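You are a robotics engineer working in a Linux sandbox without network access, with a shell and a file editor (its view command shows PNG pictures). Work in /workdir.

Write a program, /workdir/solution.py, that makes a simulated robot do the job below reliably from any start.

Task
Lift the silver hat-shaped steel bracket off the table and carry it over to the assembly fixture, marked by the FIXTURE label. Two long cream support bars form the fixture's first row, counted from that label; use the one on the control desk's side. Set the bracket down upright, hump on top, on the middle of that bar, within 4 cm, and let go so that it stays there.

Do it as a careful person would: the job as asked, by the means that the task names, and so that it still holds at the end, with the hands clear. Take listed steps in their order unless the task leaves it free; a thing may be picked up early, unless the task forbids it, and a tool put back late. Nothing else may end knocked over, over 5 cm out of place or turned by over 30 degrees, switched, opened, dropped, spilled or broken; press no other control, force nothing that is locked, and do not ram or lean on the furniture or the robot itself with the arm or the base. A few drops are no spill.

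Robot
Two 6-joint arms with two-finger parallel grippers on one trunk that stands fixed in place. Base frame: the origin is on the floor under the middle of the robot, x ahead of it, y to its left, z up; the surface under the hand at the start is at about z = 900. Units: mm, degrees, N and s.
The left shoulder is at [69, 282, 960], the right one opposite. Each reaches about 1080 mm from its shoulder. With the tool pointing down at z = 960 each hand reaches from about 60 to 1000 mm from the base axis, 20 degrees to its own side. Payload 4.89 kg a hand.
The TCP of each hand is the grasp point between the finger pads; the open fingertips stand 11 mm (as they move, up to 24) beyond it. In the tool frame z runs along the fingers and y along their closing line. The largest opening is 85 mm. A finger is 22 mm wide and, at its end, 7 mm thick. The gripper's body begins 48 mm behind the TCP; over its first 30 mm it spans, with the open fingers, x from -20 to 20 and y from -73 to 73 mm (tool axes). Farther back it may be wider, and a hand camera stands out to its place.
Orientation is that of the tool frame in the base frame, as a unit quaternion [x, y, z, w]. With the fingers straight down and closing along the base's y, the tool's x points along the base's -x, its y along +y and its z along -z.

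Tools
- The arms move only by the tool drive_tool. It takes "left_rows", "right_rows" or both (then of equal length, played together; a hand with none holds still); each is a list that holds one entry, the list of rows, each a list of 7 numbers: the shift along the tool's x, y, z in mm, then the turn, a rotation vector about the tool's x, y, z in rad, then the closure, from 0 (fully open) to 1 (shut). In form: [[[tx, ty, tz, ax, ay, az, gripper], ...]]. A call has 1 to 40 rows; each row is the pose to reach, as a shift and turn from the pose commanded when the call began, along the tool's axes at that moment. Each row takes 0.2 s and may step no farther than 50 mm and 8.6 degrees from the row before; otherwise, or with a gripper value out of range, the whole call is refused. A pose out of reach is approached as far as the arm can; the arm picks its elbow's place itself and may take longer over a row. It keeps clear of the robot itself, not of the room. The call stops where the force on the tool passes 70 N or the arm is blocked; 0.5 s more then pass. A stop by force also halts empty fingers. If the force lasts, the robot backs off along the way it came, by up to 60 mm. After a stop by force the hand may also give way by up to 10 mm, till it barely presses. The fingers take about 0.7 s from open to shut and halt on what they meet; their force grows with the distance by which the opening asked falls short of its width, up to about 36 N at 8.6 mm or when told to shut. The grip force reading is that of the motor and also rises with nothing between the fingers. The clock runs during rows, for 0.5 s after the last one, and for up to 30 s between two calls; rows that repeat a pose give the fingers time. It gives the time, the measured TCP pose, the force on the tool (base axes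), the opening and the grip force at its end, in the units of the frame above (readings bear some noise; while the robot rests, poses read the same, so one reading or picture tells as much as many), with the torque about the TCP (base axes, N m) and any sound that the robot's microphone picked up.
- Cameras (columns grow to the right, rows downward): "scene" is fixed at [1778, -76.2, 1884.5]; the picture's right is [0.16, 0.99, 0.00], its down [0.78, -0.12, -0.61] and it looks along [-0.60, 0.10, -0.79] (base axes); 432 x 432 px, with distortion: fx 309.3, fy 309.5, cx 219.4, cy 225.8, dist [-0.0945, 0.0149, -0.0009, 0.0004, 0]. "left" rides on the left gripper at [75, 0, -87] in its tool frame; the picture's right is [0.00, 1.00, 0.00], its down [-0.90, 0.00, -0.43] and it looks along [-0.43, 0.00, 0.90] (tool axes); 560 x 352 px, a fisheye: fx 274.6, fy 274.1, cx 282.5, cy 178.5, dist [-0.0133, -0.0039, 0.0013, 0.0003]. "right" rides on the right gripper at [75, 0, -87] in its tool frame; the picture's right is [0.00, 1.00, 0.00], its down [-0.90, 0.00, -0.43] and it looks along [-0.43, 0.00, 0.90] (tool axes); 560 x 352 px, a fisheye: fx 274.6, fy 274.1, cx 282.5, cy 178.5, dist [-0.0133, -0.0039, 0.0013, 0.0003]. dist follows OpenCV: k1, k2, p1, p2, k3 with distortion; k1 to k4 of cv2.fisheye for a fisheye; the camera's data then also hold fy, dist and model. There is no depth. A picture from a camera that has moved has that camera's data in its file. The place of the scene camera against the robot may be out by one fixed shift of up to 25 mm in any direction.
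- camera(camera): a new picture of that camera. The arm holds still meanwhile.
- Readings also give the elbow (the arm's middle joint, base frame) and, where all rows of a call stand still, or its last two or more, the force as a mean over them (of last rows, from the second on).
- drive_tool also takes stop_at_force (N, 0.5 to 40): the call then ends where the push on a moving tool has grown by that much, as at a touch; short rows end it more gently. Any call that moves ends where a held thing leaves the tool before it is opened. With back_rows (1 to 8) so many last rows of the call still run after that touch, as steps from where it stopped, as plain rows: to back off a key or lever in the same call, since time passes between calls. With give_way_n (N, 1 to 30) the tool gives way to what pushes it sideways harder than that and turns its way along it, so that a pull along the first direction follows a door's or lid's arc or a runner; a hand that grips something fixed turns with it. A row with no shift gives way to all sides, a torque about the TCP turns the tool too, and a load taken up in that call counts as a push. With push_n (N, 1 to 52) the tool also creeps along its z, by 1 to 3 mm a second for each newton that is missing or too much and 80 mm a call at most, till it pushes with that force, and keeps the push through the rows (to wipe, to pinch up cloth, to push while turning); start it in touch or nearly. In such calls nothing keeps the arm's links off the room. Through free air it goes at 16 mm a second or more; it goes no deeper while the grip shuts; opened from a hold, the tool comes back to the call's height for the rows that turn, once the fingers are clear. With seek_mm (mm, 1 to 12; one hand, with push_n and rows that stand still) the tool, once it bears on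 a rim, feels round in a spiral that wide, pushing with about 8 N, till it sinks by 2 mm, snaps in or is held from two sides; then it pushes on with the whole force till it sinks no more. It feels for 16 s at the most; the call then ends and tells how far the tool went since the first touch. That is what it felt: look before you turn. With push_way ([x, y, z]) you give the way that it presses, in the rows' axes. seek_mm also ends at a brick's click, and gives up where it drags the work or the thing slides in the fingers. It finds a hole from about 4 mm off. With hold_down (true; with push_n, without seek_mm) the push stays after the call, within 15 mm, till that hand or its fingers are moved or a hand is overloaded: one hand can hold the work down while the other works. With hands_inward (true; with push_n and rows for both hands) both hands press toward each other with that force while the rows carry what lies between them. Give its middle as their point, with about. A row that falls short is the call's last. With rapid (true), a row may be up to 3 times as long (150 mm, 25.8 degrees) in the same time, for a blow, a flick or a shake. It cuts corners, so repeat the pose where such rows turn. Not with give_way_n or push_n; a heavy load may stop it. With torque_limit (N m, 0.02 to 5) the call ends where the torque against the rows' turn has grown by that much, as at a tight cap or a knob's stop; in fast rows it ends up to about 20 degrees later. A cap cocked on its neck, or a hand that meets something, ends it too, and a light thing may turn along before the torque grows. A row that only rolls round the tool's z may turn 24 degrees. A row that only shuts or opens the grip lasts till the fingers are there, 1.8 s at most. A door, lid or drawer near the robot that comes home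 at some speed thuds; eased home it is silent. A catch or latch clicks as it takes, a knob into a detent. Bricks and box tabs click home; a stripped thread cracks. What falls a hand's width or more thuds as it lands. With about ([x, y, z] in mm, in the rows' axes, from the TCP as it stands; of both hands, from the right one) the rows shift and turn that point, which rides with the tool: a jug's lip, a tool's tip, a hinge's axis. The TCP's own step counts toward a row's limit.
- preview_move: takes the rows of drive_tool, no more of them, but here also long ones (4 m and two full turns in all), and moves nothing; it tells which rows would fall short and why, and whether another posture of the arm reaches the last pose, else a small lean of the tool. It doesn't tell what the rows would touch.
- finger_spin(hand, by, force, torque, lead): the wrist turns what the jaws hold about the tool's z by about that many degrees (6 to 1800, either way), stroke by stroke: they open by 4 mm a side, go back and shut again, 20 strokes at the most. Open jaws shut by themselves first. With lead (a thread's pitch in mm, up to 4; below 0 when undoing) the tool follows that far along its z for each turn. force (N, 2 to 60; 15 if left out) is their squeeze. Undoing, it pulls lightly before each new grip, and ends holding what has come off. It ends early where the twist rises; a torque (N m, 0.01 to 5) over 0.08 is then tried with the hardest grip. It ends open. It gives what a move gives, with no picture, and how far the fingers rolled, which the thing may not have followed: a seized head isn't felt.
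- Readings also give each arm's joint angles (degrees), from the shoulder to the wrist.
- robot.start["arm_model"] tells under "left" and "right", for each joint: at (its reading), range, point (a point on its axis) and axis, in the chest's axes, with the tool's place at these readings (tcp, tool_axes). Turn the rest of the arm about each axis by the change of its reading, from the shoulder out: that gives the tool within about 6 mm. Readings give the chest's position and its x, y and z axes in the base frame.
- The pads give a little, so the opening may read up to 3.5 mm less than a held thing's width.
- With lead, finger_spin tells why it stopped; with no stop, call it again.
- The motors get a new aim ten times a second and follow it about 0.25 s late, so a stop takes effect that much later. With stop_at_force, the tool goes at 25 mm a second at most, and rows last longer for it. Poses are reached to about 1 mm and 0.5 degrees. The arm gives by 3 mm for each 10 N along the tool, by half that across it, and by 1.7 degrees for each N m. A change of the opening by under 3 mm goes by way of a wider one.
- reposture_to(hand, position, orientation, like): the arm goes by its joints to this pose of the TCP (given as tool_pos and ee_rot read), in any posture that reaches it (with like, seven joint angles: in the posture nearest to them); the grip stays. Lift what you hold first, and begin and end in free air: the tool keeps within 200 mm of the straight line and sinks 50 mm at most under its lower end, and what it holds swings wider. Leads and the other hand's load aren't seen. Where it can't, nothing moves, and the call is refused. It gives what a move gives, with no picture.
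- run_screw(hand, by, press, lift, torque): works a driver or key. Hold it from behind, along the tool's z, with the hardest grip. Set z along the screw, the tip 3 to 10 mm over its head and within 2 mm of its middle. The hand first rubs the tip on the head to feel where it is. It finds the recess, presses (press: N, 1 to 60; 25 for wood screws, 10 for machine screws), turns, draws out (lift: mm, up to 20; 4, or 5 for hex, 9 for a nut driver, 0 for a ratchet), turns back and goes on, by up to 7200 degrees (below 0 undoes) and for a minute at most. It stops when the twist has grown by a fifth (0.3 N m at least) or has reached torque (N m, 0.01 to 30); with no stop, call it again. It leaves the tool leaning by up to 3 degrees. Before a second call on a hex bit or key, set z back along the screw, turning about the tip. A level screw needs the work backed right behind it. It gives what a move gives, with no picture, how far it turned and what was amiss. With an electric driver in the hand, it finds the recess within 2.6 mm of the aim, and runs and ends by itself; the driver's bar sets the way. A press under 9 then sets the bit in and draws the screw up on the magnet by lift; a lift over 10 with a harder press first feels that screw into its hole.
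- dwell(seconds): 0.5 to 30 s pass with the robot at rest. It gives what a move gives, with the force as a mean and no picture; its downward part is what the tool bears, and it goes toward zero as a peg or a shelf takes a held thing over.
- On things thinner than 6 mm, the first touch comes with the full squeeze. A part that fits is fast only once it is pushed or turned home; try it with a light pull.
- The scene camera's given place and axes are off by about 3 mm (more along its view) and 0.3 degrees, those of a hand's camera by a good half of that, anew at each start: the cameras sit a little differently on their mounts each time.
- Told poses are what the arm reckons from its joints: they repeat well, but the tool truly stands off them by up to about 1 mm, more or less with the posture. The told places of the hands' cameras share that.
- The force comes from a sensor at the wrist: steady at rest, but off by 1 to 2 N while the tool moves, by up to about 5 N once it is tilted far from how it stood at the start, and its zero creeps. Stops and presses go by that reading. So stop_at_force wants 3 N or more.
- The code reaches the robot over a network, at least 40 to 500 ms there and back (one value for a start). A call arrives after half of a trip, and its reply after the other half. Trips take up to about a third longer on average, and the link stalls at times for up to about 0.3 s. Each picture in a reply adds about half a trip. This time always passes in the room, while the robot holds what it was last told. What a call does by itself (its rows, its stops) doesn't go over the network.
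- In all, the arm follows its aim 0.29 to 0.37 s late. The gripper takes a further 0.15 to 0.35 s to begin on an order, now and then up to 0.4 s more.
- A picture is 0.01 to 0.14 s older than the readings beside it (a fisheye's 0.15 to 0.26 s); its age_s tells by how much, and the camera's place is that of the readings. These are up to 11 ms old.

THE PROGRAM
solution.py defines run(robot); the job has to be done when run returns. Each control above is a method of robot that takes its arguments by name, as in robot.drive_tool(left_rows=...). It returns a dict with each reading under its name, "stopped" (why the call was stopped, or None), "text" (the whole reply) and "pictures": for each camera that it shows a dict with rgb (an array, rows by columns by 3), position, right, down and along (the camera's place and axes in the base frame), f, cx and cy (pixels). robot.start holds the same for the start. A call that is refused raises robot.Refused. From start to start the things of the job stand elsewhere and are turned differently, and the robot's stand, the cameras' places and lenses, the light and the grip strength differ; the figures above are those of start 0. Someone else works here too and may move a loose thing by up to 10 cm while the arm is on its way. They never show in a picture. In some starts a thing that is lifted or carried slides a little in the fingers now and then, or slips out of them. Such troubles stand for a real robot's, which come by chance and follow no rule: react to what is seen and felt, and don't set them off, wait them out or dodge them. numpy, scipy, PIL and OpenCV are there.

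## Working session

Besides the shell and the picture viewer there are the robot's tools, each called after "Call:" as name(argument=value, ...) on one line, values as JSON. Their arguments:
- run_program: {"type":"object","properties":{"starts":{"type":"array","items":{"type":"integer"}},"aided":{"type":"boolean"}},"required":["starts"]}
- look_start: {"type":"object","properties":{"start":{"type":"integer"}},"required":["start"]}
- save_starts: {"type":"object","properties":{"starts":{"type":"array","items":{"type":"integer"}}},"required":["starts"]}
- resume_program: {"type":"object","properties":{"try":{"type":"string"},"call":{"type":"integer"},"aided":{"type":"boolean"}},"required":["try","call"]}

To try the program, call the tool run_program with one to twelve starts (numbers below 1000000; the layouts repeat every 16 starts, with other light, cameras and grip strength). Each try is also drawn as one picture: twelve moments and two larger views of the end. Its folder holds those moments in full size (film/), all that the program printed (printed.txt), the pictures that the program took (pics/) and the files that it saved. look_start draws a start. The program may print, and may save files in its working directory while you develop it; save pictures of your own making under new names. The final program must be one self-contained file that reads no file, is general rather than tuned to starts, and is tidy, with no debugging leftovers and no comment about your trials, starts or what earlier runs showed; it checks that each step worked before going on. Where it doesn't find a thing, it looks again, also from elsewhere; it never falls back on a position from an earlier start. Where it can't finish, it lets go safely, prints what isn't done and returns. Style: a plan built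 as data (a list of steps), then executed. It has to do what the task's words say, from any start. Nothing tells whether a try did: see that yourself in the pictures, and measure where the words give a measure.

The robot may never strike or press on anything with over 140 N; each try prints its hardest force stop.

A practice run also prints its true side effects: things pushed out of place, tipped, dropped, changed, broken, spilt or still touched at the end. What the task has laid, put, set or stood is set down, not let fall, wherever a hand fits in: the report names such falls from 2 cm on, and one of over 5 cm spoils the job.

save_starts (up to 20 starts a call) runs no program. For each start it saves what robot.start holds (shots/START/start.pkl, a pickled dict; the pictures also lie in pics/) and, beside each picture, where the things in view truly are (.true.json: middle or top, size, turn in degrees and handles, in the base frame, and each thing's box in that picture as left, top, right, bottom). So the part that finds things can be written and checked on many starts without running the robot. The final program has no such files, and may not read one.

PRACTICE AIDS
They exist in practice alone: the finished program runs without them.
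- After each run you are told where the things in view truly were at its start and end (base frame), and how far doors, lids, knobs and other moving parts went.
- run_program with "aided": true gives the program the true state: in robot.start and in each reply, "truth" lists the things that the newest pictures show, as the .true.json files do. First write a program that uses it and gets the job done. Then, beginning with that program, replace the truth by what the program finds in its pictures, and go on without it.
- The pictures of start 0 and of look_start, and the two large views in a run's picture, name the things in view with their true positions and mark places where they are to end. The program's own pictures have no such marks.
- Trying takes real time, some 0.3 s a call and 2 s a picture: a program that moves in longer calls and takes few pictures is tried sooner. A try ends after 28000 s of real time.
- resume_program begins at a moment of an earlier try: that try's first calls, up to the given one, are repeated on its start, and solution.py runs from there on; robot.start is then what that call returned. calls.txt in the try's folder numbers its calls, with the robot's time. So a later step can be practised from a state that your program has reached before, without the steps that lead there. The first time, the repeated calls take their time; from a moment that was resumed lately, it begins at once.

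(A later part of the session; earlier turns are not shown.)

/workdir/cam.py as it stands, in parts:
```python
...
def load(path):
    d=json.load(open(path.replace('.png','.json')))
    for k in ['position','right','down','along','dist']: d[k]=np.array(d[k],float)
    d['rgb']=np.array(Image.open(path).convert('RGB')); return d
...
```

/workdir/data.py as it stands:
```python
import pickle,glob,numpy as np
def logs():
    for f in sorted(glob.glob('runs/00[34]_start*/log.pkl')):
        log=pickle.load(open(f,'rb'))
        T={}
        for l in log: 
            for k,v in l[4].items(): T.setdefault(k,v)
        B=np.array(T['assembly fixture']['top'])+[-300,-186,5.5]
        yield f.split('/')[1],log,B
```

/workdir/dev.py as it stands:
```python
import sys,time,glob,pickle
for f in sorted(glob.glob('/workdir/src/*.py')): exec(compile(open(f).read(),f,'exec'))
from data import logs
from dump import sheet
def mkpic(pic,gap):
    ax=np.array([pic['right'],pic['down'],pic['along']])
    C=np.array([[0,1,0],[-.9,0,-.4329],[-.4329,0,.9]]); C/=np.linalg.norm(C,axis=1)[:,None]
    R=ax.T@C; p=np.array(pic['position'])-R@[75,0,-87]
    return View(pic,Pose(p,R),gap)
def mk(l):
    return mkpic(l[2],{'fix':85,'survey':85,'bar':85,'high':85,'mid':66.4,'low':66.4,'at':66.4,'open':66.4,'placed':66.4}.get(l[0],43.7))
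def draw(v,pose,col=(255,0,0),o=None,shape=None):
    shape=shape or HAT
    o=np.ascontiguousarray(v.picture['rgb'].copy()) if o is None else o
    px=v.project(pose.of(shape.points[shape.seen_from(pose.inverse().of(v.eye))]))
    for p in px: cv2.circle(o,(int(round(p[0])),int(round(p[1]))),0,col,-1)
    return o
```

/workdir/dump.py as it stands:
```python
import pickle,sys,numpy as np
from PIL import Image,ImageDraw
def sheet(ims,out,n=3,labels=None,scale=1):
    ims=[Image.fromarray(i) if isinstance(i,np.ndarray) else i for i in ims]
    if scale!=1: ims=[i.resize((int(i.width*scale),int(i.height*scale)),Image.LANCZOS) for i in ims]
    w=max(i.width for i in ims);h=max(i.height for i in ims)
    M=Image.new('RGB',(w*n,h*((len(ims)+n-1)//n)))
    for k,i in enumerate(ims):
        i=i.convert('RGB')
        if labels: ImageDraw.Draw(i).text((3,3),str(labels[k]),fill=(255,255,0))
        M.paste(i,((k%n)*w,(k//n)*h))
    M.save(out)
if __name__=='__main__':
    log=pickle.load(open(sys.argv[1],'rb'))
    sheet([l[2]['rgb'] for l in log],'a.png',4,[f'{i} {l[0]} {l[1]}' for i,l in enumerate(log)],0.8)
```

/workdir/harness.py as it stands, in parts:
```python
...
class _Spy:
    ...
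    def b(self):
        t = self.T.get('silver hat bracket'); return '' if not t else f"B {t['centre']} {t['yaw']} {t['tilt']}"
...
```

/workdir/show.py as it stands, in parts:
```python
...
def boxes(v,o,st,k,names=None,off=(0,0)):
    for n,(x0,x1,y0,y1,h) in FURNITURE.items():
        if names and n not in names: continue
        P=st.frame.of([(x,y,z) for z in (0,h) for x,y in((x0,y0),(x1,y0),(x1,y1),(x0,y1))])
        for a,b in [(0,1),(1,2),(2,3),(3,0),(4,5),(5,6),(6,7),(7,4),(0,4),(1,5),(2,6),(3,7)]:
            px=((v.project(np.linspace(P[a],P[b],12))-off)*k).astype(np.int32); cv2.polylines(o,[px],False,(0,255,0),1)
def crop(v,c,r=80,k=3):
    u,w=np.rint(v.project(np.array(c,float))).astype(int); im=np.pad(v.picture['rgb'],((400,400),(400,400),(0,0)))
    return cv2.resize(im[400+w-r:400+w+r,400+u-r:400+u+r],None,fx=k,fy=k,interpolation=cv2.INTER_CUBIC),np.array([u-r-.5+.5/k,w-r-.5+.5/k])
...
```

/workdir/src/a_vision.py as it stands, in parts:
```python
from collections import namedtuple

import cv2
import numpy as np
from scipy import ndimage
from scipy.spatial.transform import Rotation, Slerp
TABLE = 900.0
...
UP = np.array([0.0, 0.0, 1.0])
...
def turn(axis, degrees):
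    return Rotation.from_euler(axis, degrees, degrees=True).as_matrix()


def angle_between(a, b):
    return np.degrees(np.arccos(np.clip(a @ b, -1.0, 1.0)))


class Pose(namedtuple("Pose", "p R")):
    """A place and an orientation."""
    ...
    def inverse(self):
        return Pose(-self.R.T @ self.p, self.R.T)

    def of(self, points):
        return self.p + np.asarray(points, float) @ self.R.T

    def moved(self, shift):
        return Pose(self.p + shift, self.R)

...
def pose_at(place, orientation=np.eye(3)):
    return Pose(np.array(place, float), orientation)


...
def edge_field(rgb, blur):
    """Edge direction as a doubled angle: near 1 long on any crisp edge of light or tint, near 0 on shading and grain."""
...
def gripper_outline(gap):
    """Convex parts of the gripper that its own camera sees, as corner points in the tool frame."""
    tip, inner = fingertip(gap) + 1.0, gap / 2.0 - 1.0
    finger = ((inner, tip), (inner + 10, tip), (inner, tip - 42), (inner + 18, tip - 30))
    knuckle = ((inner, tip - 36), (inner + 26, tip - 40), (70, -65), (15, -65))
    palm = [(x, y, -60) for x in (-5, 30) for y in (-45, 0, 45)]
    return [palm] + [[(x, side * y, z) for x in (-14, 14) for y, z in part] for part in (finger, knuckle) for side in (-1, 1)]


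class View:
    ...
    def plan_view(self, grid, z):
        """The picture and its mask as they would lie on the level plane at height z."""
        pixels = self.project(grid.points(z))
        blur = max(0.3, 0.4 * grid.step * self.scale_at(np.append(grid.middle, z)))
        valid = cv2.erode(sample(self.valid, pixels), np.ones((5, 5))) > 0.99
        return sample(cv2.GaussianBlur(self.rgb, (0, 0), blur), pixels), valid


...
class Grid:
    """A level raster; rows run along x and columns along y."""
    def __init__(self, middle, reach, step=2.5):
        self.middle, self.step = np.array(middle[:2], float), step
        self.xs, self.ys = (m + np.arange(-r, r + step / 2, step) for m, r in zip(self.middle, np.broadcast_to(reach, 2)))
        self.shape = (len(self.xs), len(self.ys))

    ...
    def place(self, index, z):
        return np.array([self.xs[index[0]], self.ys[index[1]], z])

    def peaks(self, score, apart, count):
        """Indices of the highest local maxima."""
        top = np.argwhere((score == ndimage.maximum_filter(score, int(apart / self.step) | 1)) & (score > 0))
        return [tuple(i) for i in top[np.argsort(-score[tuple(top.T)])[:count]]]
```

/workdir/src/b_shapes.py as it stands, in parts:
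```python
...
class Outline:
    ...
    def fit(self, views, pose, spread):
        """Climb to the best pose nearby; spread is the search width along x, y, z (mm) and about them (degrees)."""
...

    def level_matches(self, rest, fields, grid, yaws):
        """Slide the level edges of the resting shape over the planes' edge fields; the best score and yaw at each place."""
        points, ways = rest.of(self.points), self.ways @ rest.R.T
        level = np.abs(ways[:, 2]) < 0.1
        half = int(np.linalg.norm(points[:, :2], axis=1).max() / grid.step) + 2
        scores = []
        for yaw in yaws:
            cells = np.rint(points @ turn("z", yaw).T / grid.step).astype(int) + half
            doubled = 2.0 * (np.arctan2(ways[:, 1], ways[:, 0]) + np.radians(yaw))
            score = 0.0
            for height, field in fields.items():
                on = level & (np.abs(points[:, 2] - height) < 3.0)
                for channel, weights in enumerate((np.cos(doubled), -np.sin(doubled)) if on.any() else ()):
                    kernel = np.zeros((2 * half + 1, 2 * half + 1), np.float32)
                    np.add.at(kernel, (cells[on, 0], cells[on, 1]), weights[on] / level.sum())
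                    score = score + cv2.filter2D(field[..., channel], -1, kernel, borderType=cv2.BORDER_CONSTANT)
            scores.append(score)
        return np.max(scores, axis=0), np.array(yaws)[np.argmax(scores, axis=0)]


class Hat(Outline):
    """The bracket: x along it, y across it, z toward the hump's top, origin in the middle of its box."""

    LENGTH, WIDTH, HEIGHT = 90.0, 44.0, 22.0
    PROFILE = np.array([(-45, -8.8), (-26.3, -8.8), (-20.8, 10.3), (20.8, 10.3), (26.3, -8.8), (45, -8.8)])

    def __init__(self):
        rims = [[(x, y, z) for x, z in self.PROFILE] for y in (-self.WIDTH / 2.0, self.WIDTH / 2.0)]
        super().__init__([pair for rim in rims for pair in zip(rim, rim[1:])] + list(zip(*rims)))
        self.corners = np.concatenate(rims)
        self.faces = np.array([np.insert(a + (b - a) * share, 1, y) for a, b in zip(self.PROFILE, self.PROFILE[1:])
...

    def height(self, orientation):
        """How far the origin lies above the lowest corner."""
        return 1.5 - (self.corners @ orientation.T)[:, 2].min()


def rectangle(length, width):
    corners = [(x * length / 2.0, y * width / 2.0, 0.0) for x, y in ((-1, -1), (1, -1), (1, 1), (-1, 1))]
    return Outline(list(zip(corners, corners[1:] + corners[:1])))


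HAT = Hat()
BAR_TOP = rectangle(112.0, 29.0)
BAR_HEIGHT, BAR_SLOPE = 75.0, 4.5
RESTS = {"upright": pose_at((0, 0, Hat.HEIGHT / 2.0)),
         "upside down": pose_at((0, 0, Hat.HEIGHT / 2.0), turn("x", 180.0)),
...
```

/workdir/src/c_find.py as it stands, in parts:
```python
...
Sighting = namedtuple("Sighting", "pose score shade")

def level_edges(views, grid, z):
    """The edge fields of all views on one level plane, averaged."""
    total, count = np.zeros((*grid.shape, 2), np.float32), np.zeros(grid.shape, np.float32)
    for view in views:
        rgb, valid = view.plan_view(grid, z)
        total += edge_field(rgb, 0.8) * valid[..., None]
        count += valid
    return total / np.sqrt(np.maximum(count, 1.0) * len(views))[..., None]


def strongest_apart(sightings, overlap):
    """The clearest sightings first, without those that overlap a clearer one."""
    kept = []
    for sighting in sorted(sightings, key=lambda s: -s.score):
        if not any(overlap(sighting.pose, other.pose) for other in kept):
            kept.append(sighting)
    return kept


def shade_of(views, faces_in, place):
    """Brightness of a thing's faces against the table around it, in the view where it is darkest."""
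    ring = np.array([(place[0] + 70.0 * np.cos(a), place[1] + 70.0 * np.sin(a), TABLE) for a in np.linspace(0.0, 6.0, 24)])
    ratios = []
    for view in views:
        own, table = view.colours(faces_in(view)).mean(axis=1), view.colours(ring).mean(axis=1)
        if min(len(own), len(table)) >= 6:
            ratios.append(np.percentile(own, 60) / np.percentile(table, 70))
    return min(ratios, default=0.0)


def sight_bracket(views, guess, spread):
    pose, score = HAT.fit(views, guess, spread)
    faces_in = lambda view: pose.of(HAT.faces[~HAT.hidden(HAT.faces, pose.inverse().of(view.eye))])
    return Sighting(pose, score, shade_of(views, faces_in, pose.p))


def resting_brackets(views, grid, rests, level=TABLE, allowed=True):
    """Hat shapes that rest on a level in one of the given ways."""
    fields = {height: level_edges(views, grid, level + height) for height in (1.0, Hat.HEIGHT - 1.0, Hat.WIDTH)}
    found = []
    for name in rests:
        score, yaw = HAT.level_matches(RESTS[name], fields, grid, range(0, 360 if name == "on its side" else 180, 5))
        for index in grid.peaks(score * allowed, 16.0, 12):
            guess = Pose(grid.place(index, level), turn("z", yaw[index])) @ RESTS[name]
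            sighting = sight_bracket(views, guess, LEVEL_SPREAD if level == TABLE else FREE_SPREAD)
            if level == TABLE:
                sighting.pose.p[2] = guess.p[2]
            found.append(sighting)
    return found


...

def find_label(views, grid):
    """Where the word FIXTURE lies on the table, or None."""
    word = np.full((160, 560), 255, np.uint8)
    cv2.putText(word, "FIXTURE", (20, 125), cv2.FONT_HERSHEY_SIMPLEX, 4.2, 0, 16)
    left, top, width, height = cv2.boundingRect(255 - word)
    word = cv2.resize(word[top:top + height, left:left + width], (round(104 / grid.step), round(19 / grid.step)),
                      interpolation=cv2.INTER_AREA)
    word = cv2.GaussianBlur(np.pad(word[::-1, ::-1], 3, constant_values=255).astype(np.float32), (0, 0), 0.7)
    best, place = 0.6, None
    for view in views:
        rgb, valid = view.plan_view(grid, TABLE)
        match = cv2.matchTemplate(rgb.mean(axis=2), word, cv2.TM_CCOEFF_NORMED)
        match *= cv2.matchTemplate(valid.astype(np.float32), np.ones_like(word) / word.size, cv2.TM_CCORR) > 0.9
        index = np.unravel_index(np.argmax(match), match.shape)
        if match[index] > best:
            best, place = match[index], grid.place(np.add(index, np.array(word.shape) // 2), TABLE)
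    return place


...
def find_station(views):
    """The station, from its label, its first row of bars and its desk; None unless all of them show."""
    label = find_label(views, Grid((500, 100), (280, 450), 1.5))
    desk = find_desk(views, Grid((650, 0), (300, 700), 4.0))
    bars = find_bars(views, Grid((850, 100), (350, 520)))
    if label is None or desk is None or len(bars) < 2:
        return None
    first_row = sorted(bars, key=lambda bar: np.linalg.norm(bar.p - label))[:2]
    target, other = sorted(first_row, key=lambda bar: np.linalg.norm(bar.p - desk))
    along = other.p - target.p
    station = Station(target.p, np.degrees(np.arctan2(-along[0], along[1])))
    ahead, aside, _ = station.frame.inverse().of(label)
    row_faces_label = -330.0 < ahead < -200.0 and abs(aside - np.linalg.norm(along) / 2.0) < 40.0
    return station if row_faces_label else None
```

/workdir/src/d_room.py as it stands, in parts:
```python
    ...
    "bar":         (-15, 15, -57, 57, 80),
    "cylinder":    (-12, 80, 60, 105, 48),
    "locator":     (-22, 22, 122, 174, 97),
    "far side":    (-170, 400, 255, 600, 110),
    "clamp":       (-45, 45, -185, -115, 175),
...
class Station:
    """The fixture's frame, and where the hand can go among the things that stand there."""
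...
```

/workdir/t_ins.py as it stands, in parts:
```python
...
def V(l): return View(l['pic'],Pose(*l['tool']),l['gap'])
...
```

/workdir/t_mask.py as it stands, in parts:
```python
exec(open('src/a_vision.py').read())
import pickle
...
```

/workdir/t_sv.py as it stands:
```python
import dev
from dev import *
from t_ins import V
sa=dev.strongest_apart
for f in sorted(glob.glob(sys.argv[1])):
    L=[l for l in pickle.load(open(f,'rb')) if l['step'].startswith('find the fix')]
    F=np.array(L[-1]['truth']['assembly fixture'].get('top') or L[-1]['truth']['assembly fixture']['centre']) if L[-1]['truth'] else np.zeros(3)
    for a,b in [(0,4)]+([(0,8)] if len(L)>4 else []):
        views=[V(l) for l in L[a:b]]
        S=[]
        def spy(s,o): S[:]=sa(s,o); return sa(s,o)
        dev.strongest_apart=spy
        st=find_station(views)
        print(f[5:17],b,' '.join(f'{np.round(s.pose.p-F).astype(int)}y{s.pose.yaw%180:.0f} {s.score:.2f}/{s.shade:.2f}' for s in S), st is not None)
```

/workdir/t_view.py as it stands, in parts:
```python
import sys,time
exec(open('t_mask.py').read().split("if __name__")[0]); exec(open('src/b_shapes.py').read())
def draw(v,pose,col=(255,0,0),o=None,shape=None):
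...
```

View /workdir/a.png

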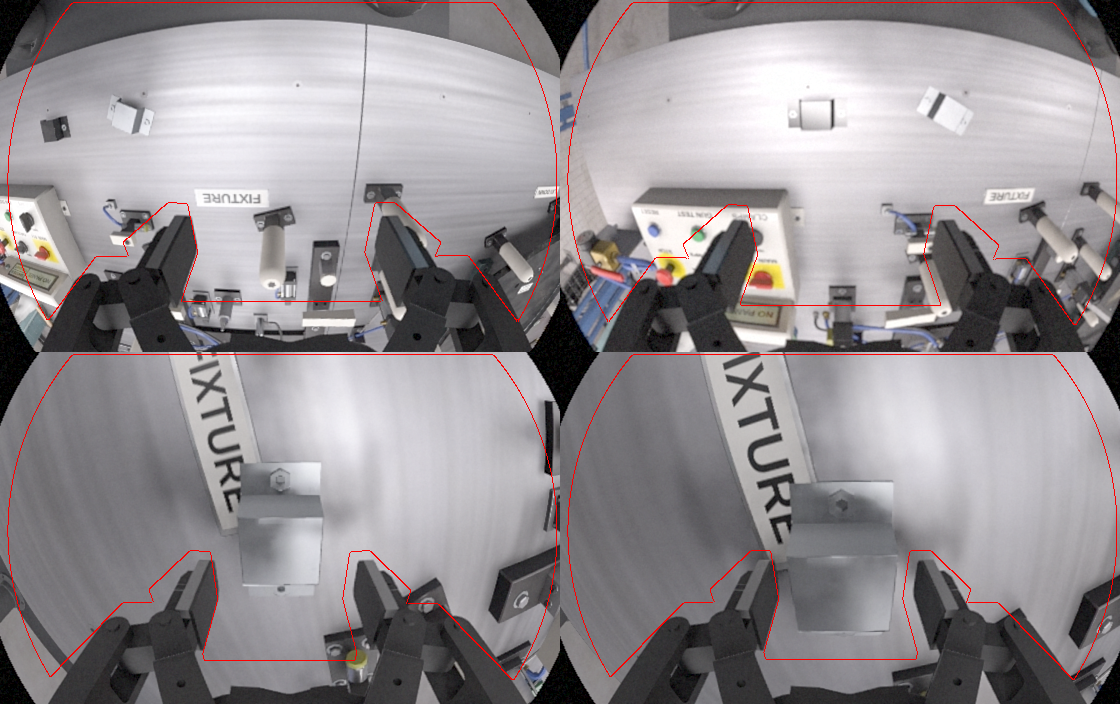

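```bash
cd /workdir && cat > t_zone.py <<'EOF'
from show import *
L=pickle.load(open('runs/012_start11/views.pkl','rb'))
print([(i,l['step'][:8],np.round(l['tool'][0]).astype(int).tolist()) for i,l in enumerate(L)][4:22])
bar=Pose(*L[12]['bar']); st=Station(np.array([720,-56,975]),0); ims=[]
for i in map(int,sys.argv[1].split(',')):
    v=V(L[i]); o,off=crop(v,st.frame.of((-30,50,30)),130,3); o=(255*(o/255)**.7).astype(np.uint8); boxes(v,o,st,3,['post 1','post 1 foot','rail','bar','cylinder','locator'],off); ims.append(o)
Image.fromarray(np.vstack([np.hstack(ims[:2]),np.hstack(ims[2:])])).save('a.png')
EOF
python t_zone.py 4,5,13,14
```

```text
[(4, 'measure ', [650, -57, 1120]), (5, 'measure ', [696, 8, 1120]), (6, 'find the', [368, -40, 1120]), (7, 'find the', [316, -61, 1120]), (8, 'find the', [324, -114, 1120]), (9, 'reach fo', [354, -81, 1020]), (10, 'reach fo', [357, -81, 962]), (11, 'reach fo', [357, -82, 926]), (12, 'find the', [638, 109, 1120]), (13, 'find the', [588, 88, 1119]), (14, 'find the', [595, 34, 1121]), (15, 'reach fo', [639, 43, 1021]), (16, 'reach fo', [640, 45, 962]), (17, 'reach fo', [639, 44, 926]), (18, 'find the', [307, 29, 1120]), (19, 'find the', [300, 83, 1120]), (20, 'find the', [351, 105, 1120]), (21, 'reach fo', [338, 57, 1020])]
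```

View /workdir/a.png

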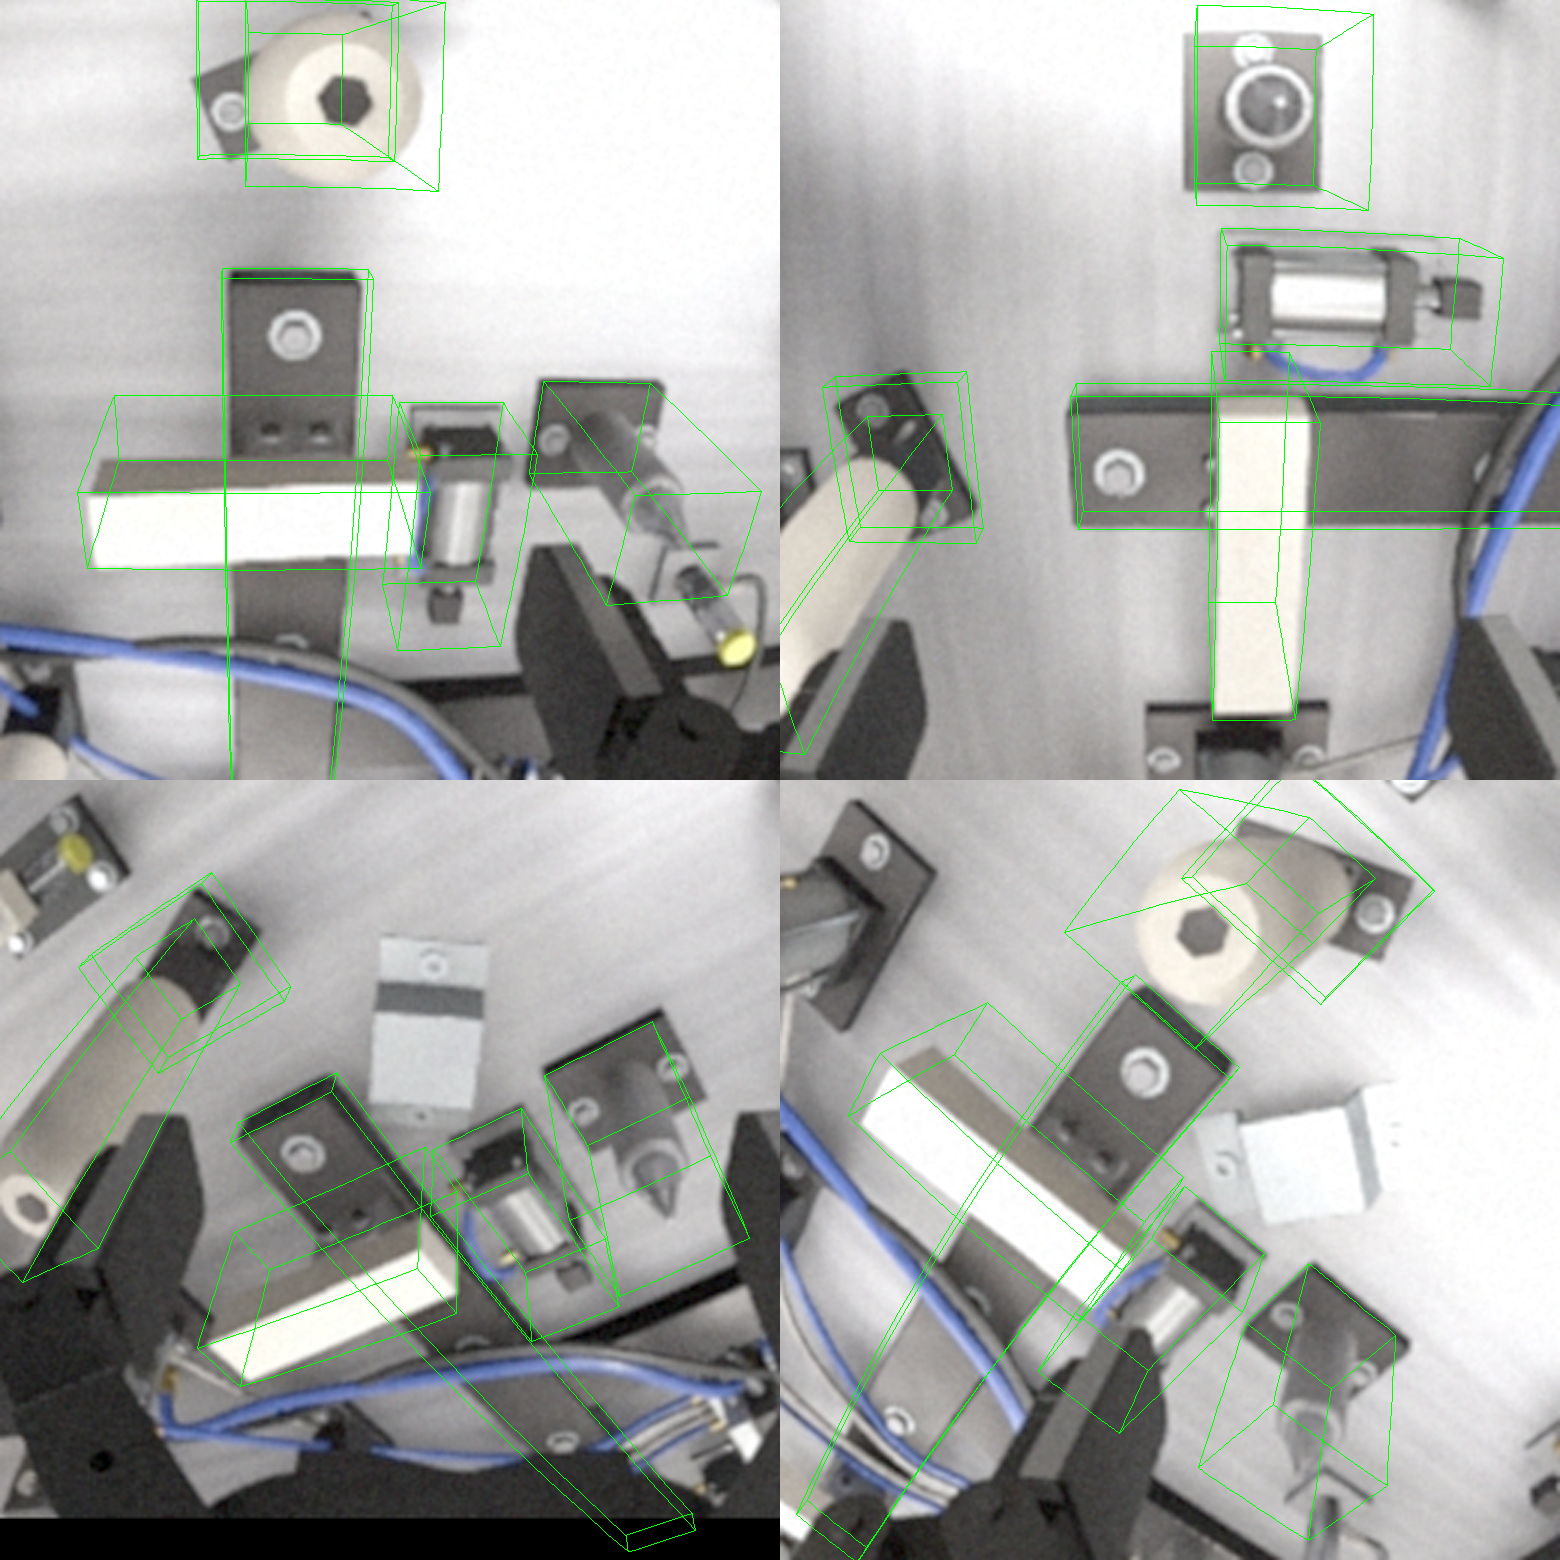

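```bash
cd /workdir && python - <<'EOF'
import re
s=open('src/a_vision.py').read()
s=s.replace('knuckle = ((inner, tip - 36), (inner + 26, tip - 40), (70, -65), (15, -65))','knuckle = ((inner, tip - 36), (inner + 30, tip - 36), (74, -62), (15, -65))')
s=s.replace('''        return [tuple(i) for i in top[np.argsort(-score[tuple(top.T)])[:count]]]
''','''        return [tuple(i) for i in top[np.argsort(-score[tuple(top.T)])[:count]]]


class Search:
    """The edges that several pictures show on level planes over a grid, for sliding shapes across."""

    MARGIN, LAYER, DIRECTIONS = 60.0, 4.0, 8

    def __init__(self, views, grid, allowed=True):
        self.views, self.grid, self.allowed = views, grid, allowed
        self.wide = Grid(grid.middle, grid.reach + round(self.MARGIN / grid.step) * grid.step, grid.step)
        self.layers = {}

    def layer(self, number):
        """On one plane and for each direction: the edge strength under the grid, shifted by any number of cells."""
        if number not in self.layers:
            plans = [view.plan_view(self.wide, TABLE + 1.0 + number * self.LAYER) for view in self.views]
            total = sum(edge_field(rgb, 0.8) * valid[..., None] for rgb, valid in plans)
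            total /= np.sqrt(np.maximum(sum(valid for _, valid in plans), 1) * len(plans))[..., None]
            doubled = np.arange(self.DIRECTIONS) * 2.0 * np.pi / self.DIRECTIONS
            strength = np.tensordot(np.float32([np.cos(doubled), -np.sin(doubled)]), total, (0, 2))
            self.layers[number] = sliding_window_view(strength, self.grid.shape, axis=(1, 2))
        return self.layers[number]

    def guesses(self, outline, rests, count):
        """The best few poses, from sliding the outline over the grid in each of the resting poses."""
        best, winner = np.zeros(self.grid.shape, np.float32), np.zeros(self.grid.shape, int)
        for number, rest in enumerate(rests):
            ways = outline.ways @ rest.R.T
            level = np.abs(ways[:, 2]) < 0.75
            points = rest.of(outline.points[level])
            layers = np.rint((points[:, 2] - TABLE - 1.0) / self.LAYER)
            directions = np.rint(np.arctan2(ways[level, 1], ways[level, 0]) * self.DIRECTIONS / np.pi) % self.DIRECTIONS
            cells = np.rint(points[:, :2] / self.grid.step) + round(self.MARGIN / self.grid.step)
            score = np.zeros_like(best)
            for layer, direction, row, column in np.column_stack([layers, directions, cells]).astype(int).tolist():
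                score += self.layer(layer)[direction, row, column]
            score /= np.sqrt(len(points))
            winner[score > best] = number
            best = np.maximum(best, score)
        return [rests[winner[index]].moved(self.grid.place(index, 0.0)) for index in self.grid.peaks(best * self.allowed, 16.0, count)]
''')
s=s.replace('''        self.middle, self.step = np.array(middle[:2], float), step
        self.xs, self.ys = (m + np.arange(-r, r + step / 2, step) for m, r in zip(self.middle, np.broadcast_to(reach, 2)))
''','''        self.middle, self.reach, self.step = np.array(middle[:2], float), np.broadcast_to(reach, 2), step
        self.xs, self.ys = (m + np.arange(-r, r + step / 2, step) for m, r in zip(self.middle, self.reach))
''')
s=s.replace('from scipy import ndimage','from numpy.lib.stride_tricks import sliding_window_view\nfrom scipy import ndimage')
open('src/a_vision.py','w').write(s)

s=open('src/b_shapes.py').read()
a=s.index('    def level_matches('); b=s.index('\n\nclass Hat')
s=s[:a].rstrip('\n')+'\n'+s[b:]
a=s.index('    def height(self'); b=s.index('\n\ndef rectangle')
s=s[:a]+'''    def resting(self, orientation, place=(0.0, 0.0, 0.0)):
        """The pose in which its lowest corner lies level with the place."""
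        return Pose(place + (2.0 - (self.corners @ orientation.T)[:, 2].min()) * UP, orientation)
'''+s[b:]
a=s.index('RESTS = {')
s=s[:a]+'''SEATED = HAT.resting(np.eye(3))
# The ways to lie flat (upright, upside down, on a side), and all other orientations, grouped by their tilt.
FLAT = [turn("z", np.arange(0.0, span, 5.0)) @ turn("x", roll) for roll, span in ((0, 180), (180, 180), (90, 360))]
TUMBLED = np.array_split(np.array(sorted(Rotation.random(6000, 0).as_matrix(), key=lambda R: R[2, 2])), 4)
LEVEL_SPREAD = (2.5, 2.5, 1.0, 0.0, 0.0, 2.5)
FREE_SPREAD = (2.5, 2.5, 2.5, 4.0, 4.0, 4.0)
'''
open('src/b_shapes.py','w').write(s)

s=open('src/c_find.py').read()
a=s.index('def level_edges'); b=s.index('def strongest_apart')
s=s[:a]+s[b:]
s=s.replace('''in the view where it is darkest."""''','''as most views show it."""''').replace('return min(ratios, default=0.0)','return np.median(ratios or [0.0])')
a=s.index('def resting_brackets'); b=s.index('def find_label')
s=s[:a]+'''def flat_brackets(search, groups=FLAT):
    """Hat shapes that lie flat on the table."""
    found = []
    for turns in groups:
        for guess in search.guesses(HAT, [HAT.resting(R, TABLE * UP) for R in turns], 12):
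            found.append(sight_bracket(search.views, guess, LEVEL_SPREAD))
            found[-1].pose.p[2] = guess.p[2]
    return found


def tumbled_brackets(search, height):
    """Hat shapes in any orientation, with their lowest corner about this high over the table."""
    guesses = [guess for turns in TUMBLED for guess in search.guesses(HAT, [HAT.resting(R, (TABLE + height) * UP) for R in turns], 6)]
    return [sight_bracket(search.views, guess, FREE_SPREAD) for guess in guesses]


def find_bars(views, grid):
    """The tops of the long cream support bars."""
    rests = [pose_at((TABLE + BAR_HEIGHT) * UP, turn("z", yaw)) for yaw in range(0, 180, 5)]
    found = []
    for guess in Search(views, grid).guesses(BAR_TOP, rests, 24):
        pose, score = BAR_TOP.fit(views, guess, (2, 2, 1, 2, 0, 1.5))
        found.append(Sighting(pose, score, shade_of(views, lambda view: pose.of(BAR_TOP.points * 0.6), pose.p)))
    bright = [bar for bar in found if bar.score > 0.5 and bar.shade > 0.8]
    return [bar.pose for bar in strongest_apart(bright, lambda a, b: np.linalg.norm(a.p - b.p) < 60.0)]


'''+s[b:]
open('src/c_find.py','w').write(s)

s=open('src/d_room.py').read()
s=s.replace('''    "cylinder":    (-12, 80, 60, 105, 48),
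    "locator":     (-22, 22, 122, 174, 97),
''','''    "cylinder":    (-8, 80, 62, 103, 45),
    "locator":     (-13, 13, 136, 162, 97),
    "pin plate":   (-25, 22, 122, 176, 10),
''')
open('src/d_room.py','w').write(s)
EOF
cat > t_tum.py <<'EOF'
from dev import *
from t_ins import V
for a in sys.argv[1:]:
    d,i=a.split(':'); L=pickle.load(open(f'runs/{d}/views.pkl','rb')); ls=L[int(i):][:3]
    views=[V(l) for l in ls]; t=ls[-1]['truth']['silver hat bracket']
    c=np.mean([v.tool.p-45*v.tool.R[:,0] for v in views],axis=0); print(a,t['centre'],t['yaw'],t['tilt'],np.round(c))
    def show(n,S,t0): print('  ',n,'%.1fs'%(time.time()-t0),' | '.join(f"{np.round(s.pose.p).astype(int)} y{s.pose.yaw:.0f} t{angle_between(s.pose.R[:,2],UP):.0f} {s.score:.2f}/{s.shade:.1f}" for s in sorted(S,key=lambda s:-s.score)[:4]))
    t0=time.time(); show('flat',flat_brackets(Search(views,Grid(c,190))),t0)
    se=Search(views,Grid(c,150,3.0))
    for h in (0,16,45,75):
        t0=time.time(); show(h,tumbled_brackets(se,h),t0)
EOF
python t_tum.py 012_start4:15 012_start13:12 012_start13:15 012_start10:-3; python t_sv.py 'runs/01[012]*/views.pkl' | cut -c1-200
```

```text
012_start4:15 [671.0, 13.0, 925.0] -122.0 17 [ 632.   66. 1120.]
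   flat 1.4s [672  12 911] y63 t0 0.28/0.9 | [579 -29 924] y113 t90 0.26/0.5 | [807 -90 911] y2 t0 0.25/1.4 | [803 -45 911] y7 t0 0.23/1.2
   0 3.3s [671  12 922] y59 t17 0.56/1.0 | [722 -87 940] y-12 t124 0.44/0.6 | [739 -76 946] y1 t55 0.44/1.2 | [737 -46 947] y-32 t54 0.41/1.2
   16 3.1s [671  12 922] y-121 t16 0.59/1.0 | [742 -54 953] y8 t129 0.49/1.3 | [755 -46 966] y148 t50 0.48/0.9 | [729 -75 968] y0 t50 0.46/1.2
   45 3.1s [723 -44 976] y15 t129 0.51/1.2 | [702 -32 995] y178 t55 0.50/1.2 | [718 -32 980] y26 t130 0.49/1.2 | [710 -71 992] y175 t52 0.47/1.1
   75 3.2s [ 695  -40 1010] y18 t128 0.53/1.2 | [ 697  -68 1009] y110 t127 0.43/1.1 | [ 691  -26 1011] y-173 t55 0.40/1.2 | [ 782  153 1009] y160 t124 0.37/0.4
012_start13:12 [645.0, -30.0, 925.0] -57.0 19 [ 627.   64. 1120.]
   flat 1.3s [646 -34 912] y125 t180 0.27/1.3 | [657 -51 912] y121 t180 0.26/1.4 | [647 -36 911] y122 t0 0.26/1.3 | [575 -15 924] y-148 t90 0.25/0.9
   0 3.1s [645 -32 921] y122 t19 0.69/1.3 | [726 -90 934] y118 t125 0.56/0.5 | [737 -36 953] y-28 t48 0.46/1.5 | [736 -83 949] y-2 t55 0.43/1.3
   16 3.1s [645 -31 923] y-58 t21 0.68/1.3 | [720 -36 974] y159 t50 0.59/0.9 | [727 -77 968] y2 t50 0.53/1.0 | [762 -84 958] y168 t51 0.50/1.2
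   45 2.9s [717 -40 980] y21 t130 0.59/1.0 | [707 -57 990] y37 t54 0.58/1.1 | [717 -36 979] y15 t130 0.56/1.2 | [716 -55 976] y89 t55 0.44/1.0
   75 3.0s [ 706  -45 1023] y156 t51 0.46/0.7 | [ 686  -53 1018] y-135 t56 0.45/1.1 | [ 695  -68 1009] y112 t127 0.45/1.1 | [ 688  -26 1010] y-172 t54 0.41/1.4
012_start13:15 [645.0, -30.0, 925.0] -57.0 19 [ 720.  -53. 1120.]
   flat 1.3s [ 720 -193  911] y0 t0 0.29/0.4 | [648 -37 911] y122 t0 0.25/0.8 | [646 -33 912] y122 t180 0.25/0.8 | [579 -51 911] y112 t0 0.23/0.9
   0 3.1s [644 -31 920] y122 t18 0.59/0.8 | [844  94 935] y171 t53 0.39/0.4 | [844  84 936] y174 t52 0.35/0.4 | [ 691 -189  943] y31 t100 0.34/0.5
   16 3.0s [644 -31 921] y-58 t17 0.57/0.8 | [820  94 966] y150 t51 0.30/0.3 | [735 -46 950] y-143 t115 0.29/1.2 | [704 -63 950] y124 t109 0.28/0.8
   45 3.2s [803  95 987] y173 t50 0.29/0.5 | [732 -56 997] y-155 t64 0.29/1.0 | [712 -80 991] y-58 t106 0.28/1.2 | [725 -29 992] y25 t92 0.28/1.2
   75 3.0s [ 701  -44 1021] y-60 t116 0.39/1.0 | [ 771   87 1026] y164 t52 0.34/0.7 | [ 680  -52 1019] y119 t110 0.28/0.8 | [ 705  -51 1013] y174 t117 0.28/1.1
012_start10:-3 [662.0, 37.0, 911.0] -83.0 0 [ 662.   39. 1120.]
   flat 1.3s [662  38 911] y97 t0 0.59/1.1 | [509 -52 912] y91 t180 0.30/0.7 | [666  34 912] y97 t180 0.26/1.1 | [525 -57 924] y89 t90 0.26/0.7
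   0 3.2s [662  38 907] y-83 t3 0.59/1.1 | [679  -9 951] y-53 t83 0.32/0.6 | [726 -22 947] y-39 t62 0.28/0.9 | [674 -41 918] y173 t150 0.27/0.4
   16 2.9s [726 -41 962] y27 t54 0.31/1.2 | [718 -20 973] y-27 t55 0.29/1.1 | [727 -38 958] y160 t120 0.29/1.3 | [751 -35 962] y-22 t54 0.28/1.3
   45 2.9s [729 -34 993] y-176 t55 0.41/1.0 | [702 -48 997] y-147 t59 0.41/1.1 | [701 -32 996] y-152 t59 0.37/1.1 | [710 -27 984] y35 t121 0.37/1.1
   75 3.0s [ 691  -35 1013] y-138 t58 0.36/1.1 | [ 694  -36 1013] y-123 t122 0.36/1.1 | [ 806  149 1021] y18 t61 0.34/0.4 | [ 700  -67 1007] y112 t123 0.34/1.1
010_start0/v 4 [-303 -187    8]y89 0.79/1.75 [-302  182    7]y91 0.77/2.09 [ 36 182   6]y94 0.50/2.19 True
010_start2/v 4 [-300 -186    4]y91 0.84/1.53 [-302  183    7]y90 0.82/1.45 True
011_start1/v 4 [-303  183   10]y90 0.80/1.82 [-301 -182    8]y98 0.60/1.64 [ 40 184   6]y95 0.52/2.01 True
011_start12/ 4 [-305 -185   10]y90 0.82/1.92 [   0 -189    6]y93 0.50/2.19 False
011_start6/v 4 [-303 -188    8]y90 0.81/1.58 [-298  185    3]y90 0.75/2.11 [ 141 -187    0]y97 0.52/2.04 [137 183   6]y94 0.51/1.54 True
011_start7/v 4 [-304  185   10]y90 0.84/1.89 [-301 -184    8]y91 0.82/1.61 [ 41 186   7]y90 0.58/2.25 [ 141 -183    6]y95 0.56/1.94 [   6 -184    6]y92 0.55/2.01 [137 186   5]y94 0.54/1.65 True
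011_start8/v 4 [-300  185    7]y90 0.81/1.69 [-299 -185    5]y89 0.78/1.39 [ 45 186   5]y93 0.52/1.76 [ 141 -186    3]y93 0.52/1.47 True
011_start9/v 4 [-304  181    8]y90 0.83/1.85 [-304 -186    6]y89 0.80/1.66 [ 33 181   7]y89 0.58/2.15 [ 128 -185    5]y93 0.56/1.92 [  -2 -185    2]y90 0.54/1.98 [131 179   6]y92 0.54/1.55 True
012_start10/ 4 [-298  186    8]y90 0.86/1.67 [-294 -185    2]y90 0.81/1.61 [ 41 185   9]y87 0.57/1.85 [140 187   6]y91 0.54/1.38 [ 146 -186    4]y92 0.52/1.78 True
012_start11/ 4 [-298  185    7]y91 0.83/1.50 [-295 -187    1]y90 0.75/1.74 [138 187   6]y94 0.53/1.41 [ 42 186   8]y88 0.51/1.68 True
012_start13/ 4 [-298  184    2]y90 0.85/1.92 [-298 -188    4]y89 0.84/1.72 [ 40 182   3]y88 0.57/2.10 [128 181   6]y93 0.56/1.53 [ 139 -188    1]y93 0.53/1.96 True
012_start3/v 4 [-301  186    7]y90 0.85/1.93 [-299 -185    5]y90 0.81/1.62 [ 38 185   7]y91 0.56/2.10 [135 187   6]y91 0.54/1.42 [ 137 -184    4]y95 0.53/1.60 True
012_start3/v 8 [-299 -184    5]y90 0.79/1.74 [-300  186    6]y90 0.77/1.85 [ 39 186   7]y91 0.53/2.08 [ 137 -184    4]y93 0.52/1.48 [136 187   6]y91 0.52/1.40 True
012_start4/v 4 [-305  183    9]y90 0.83/1.80 [-304 -186    9]y89 0.80/1.50 [ 36 184   6]y92 0.57/2.01 [ 135 -185    2]y94 0.56/1.61 [128 184   8]y92 0.53/1.32 True
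```

```bash
cd /workdir && cat > t_sv2.py <<'EOF'
from dev import *
from t_ins import V
from PIL import Image
ims=[]
for d in ('011_start12','011_start1'):
    L=[l for l in pickle.load(open(f'runs/{d}/views.pkl','rb')) if l['step'].startswith('find the fix')]
    t=L[-1]['truth']['assembly fixture'];F=np.array(t.get('top') or t['centre']); views=[V(l) for l in L[:4]]; grid=Grid((850, 100), (350, 520))
    rests = [pose_at((TABLE + BAR_HEIGHT) * UP, turn("z", yaw)) for yaw in range(0, 180, 5)]
    for n,guess in enumerate(Search(views, grid).guesses(BAR_TOP, rests, 24)):
        if abs(guess.p[0]-F[0]+300)>20: continue
        print(d,n,guess.p-F,'%.0f'%guess.yaw,end=' ')
        for vs,sp in ((views,(2,2,1,2,0,1.5)),(views,(3,3,1.5,0,0,3)),(views[:2],(2,2,1,2,0,1.5)),(views[:2],(3,3,1.5,0,0,3))):
            pose, support = BAR_TOP.fit(vs, guess, sp); print('|',np.round(pose.p-F),'%.0f %.2f'%(pose.yaw,support),end='')
        print()
    g=Grid(F+(-300,0,0),(60,300),1.0)
    ims.append(np.vstack([np.hstack([(lambda r,m:r*(0.5+0.5*m[...,None]))(*v.plan_view(g,975)) for v in views[i:i+2]]) for i in (0,2)]).astype(np.uint8))
Image.fromarray(np.vstack(ims)).save('a.png')
EOF
python t_sv2.py
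```

```text
011_start12 0 [-295.  190.    5.] 85 | [-296.  190.    2.] 82 0.43| [-297.  189.    3.] 84 0.44| [-296.  190.    2.] 82 0.43| [-297.  189.    3.] 84 0.44
011_start12 1 [-295.  210.    5.] 85 | [-293.  213.    2.] 81 0.49| [-292.  213.    1.] 81 0.48| [-293.  213.    2.] 81 0.49| [-292.  213.    1.] 81 0.49
011_start12 2 [-297.5 -182.5    5. ] 95 | [-305. -185.   10.] 90 0.82| [-306. -185.   11.] 95 0.69| [-305. -185.   10.] 90 0.82| [-306. -185.   11.] 95 0.69
011_start1 0 [-295.  -182.5    5. ] 95 | [-301. -182.    8.] 98 0.60| [-296. -180.    3.] 94 0.58| [-301. -182.    8.] 98 0.60| [-296. -180.    3.] 94 0.58
011_start1 1 [-297.5  187.5    5. ] 85 | [-303.  183.   10.] 90 0.80| [-300.  185.    7.] 86 0.53| [-303.  183.   10.] 90 0.80| [-300.  185.    7.] 86 0.53
011_start1 2 [-295.  205.    5.] 85 | [-296.  209.    4.] 82 0.42| [-295.  206.    4.] 84 0.43| [-296.  209.    4.] 82 0.42| [-295.  206.    4.] 84 0.43
```

View /workdir/a.png

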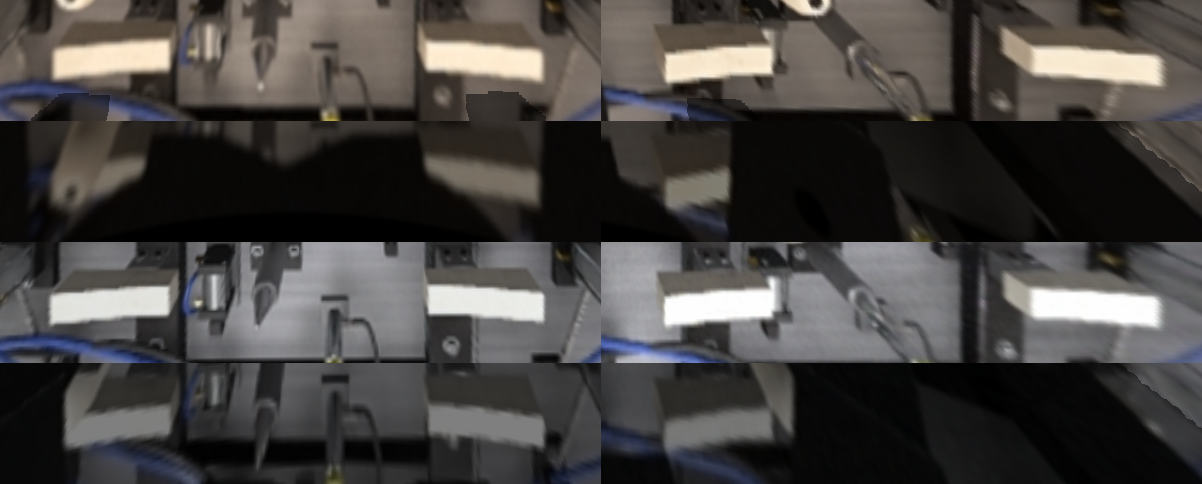

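```bash
cd /workdir && python - <<'EOF'
s=open('src/c_find.py').read()
s=s.replace('''    rests = [pose_at((TABLE + BAR_HEIGHT) * UP, turn("z", yaw)) for yaw in range(0, 180, 5)]
''','''    rests = [pose_at((TABLE + BAR_HEIGHT) * UP, turn("z", yaw) @ turn("y", BAR_SLOPE)) for yaw in range(0, 360, 5)]
''')
s=s.replace('BAR_TOP.fit(views, guess, (2, 2, 1, 2, 0, 1.5))','BAR_TOP.fit(views, guess, (3, 3, 2, 0, 0, 2))')
a=s.index('    if label is None or desk is None or len(bars) < 2:')
s=s[:a]+'''    if label is None or desk is None:
        return None
    for pair in combinations(bars, 2):
        target, other = sorted(pair, key=lambda bar: np.linalg.norm(bar.p - desk))
        along = other.p - target.p
        station = Station(target.p, np.degrees(np.arctan2(-along[0], along[1])))
        ahead, aside, _ = station.frame.inverse().of(label)
        in_line = min(abs(bar.R[:, 0] @ station.frame.R[:, 1]) for bar in pair) > 0.98
        first_from_label = -330.0 < ahead < -200.0 and abs(aside - np.linalg.norm(along) / 2.0) < 40.0
        if in_line and first_from_label and aside > 120.0:
            return station
    return None
'''
open('src/c_find.py','w').write(s)
s=open('src/a_vision.py').read()
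s=s.replace('from collections import namedtuple\n','from collections import namedtuple\nfrom itertools import combinations\n')
open('src/a_vision.py','w').write(s)
s=open('src/b_shapes.py').read()
s=s.replace('BAR_HEIGHT, BAR_SLOPE = 75.0, 4.5','BAR_HEIGHT, BAR_SLOPE = 76.0, 4.5')
open('src/b_shapes.py','w').write(s)
EOF
python t_sv.py 'runs/01[012]*/views.pkl' | cut -c1-130; cat t_st.py
```

```text
010_start0/v 4 [-303 -187    8]y90 0.79/1.75 [-302  182    7]y90 0.77/2.09 [ 135 -189    4]y93 0.53/1.83 [123 179  10]y89 0.51/1.7
010_start2/v 4 [-300 -186    4]y90 0.85/1.53 [-302  183    7]y90 0.82/1.46 True
011_start1/v 4 [-304  182   11]y90 0.80/1.87 [-304 -185   12]y90 0.77/1.65 [ 36 184   8]y90 0.51/2.07 True
011_start12/ 4 [-308 -185   13]y90 0.81/1.92 [-309  177   15]y89 0.68/2.24 [ 34 179   7]y89 0.56/2.25 [  -3 -189    7]y92 0.52/2.2
011_start6/v 4 [-304 -188    9]y90 0.81/1.57 [-299  185    3]y90 0.74/2.17 True
011_start7/v 4 [-304  184   10]y90 0.83/1.91 [-302 -184    8]y91 0.81/1.60 [ 32 184  11]y89 0.59/2.27 [120 184  13]y91 0.56/1.59 [
011_start8/v 4 [-300  186    7]y90 0.81/1.69 [-298 -186    5]y90 0.78/1.42 [ 39 186   9]y89 0.52/1.79 [128 185  13]y90 0.52/1.16 [
011_start9/v 4 [-304  181    9]y90 0.83/1.86 [-304 -186    6]y90 0.80/1.67 [ 21 177  13]y90 0.58/2.17 [118 178  12]y91 0.56/1.51 [
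012_start10/ 4 [-298  186    8]y90 0.86/1.68 [-294 -185    3]y90 0.81/1.61 [ 39 185  10]y87 0.57/1.84 [132 186  10]y90 0.56/1.38 T
012_start11/ 4 [-299  185    7]y90 0.81/1.49 [-295 -187    1]y89 0.75/1.74 [129 186  10]y93 0.54/1.41 [ 38 186   9]y87 0.52/1.69 T
012_start13/ 4 [-297  184    2]y90 0.85/1.92 [-298 -188    3]y90 0.83/1.72 [ 42 183   3]y89 0.58/2.08 [122 181   9]y91 0.56/1.54 [
012_start3/v 4 [-301  186    7]y90 0.85/1.93 [-299 -185    4]y90 0.81/1.62 [ 36 185   9]y89 0.56/2.11 [127 185  10]y90 0.55/1.43 [
012_start3/v 8 [-299 -184    5]y90 0.79/1.74 [-301  187    7]y90 0.77/1.84 [ 37 186   8]y89 0.53/2.09 [126 185  11]y90 0.53/1.36 [
012_start4/v 4 [-306  183   10]y90 0.83/1.80 [-304 -186    9]y90 0.79/1.51 [ 34 184   7]y90 0.56/1.98 [ 130 -186    5]y88 0.55/1.6
from dev import *
for n,log,B in logs():
    views=[mk(l) for l in log[:4]]; t0=time.time()
    st=find_station(views); t1=time.time()
    bv=[mk(l) for l in log if l[0]=='bar']
    p,s=BAR_TOP.fit(bv,st.frame@pose_at((0,0,75),turn('z',90)),(2.5,2.5,1.5,3,0,1))
    print(n,'%.1f'%(t1-t0),np.round(st.frame.p-B,1),round(st.frame.yaw,1),np.round(find_desk(views,Grid((650,0),(300,700),4.))-B),'close',np.round(p.p-B,1),round(s,2),np.round(np.degrees(p.R[:,2]),1),round(p.yaw,1))
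```

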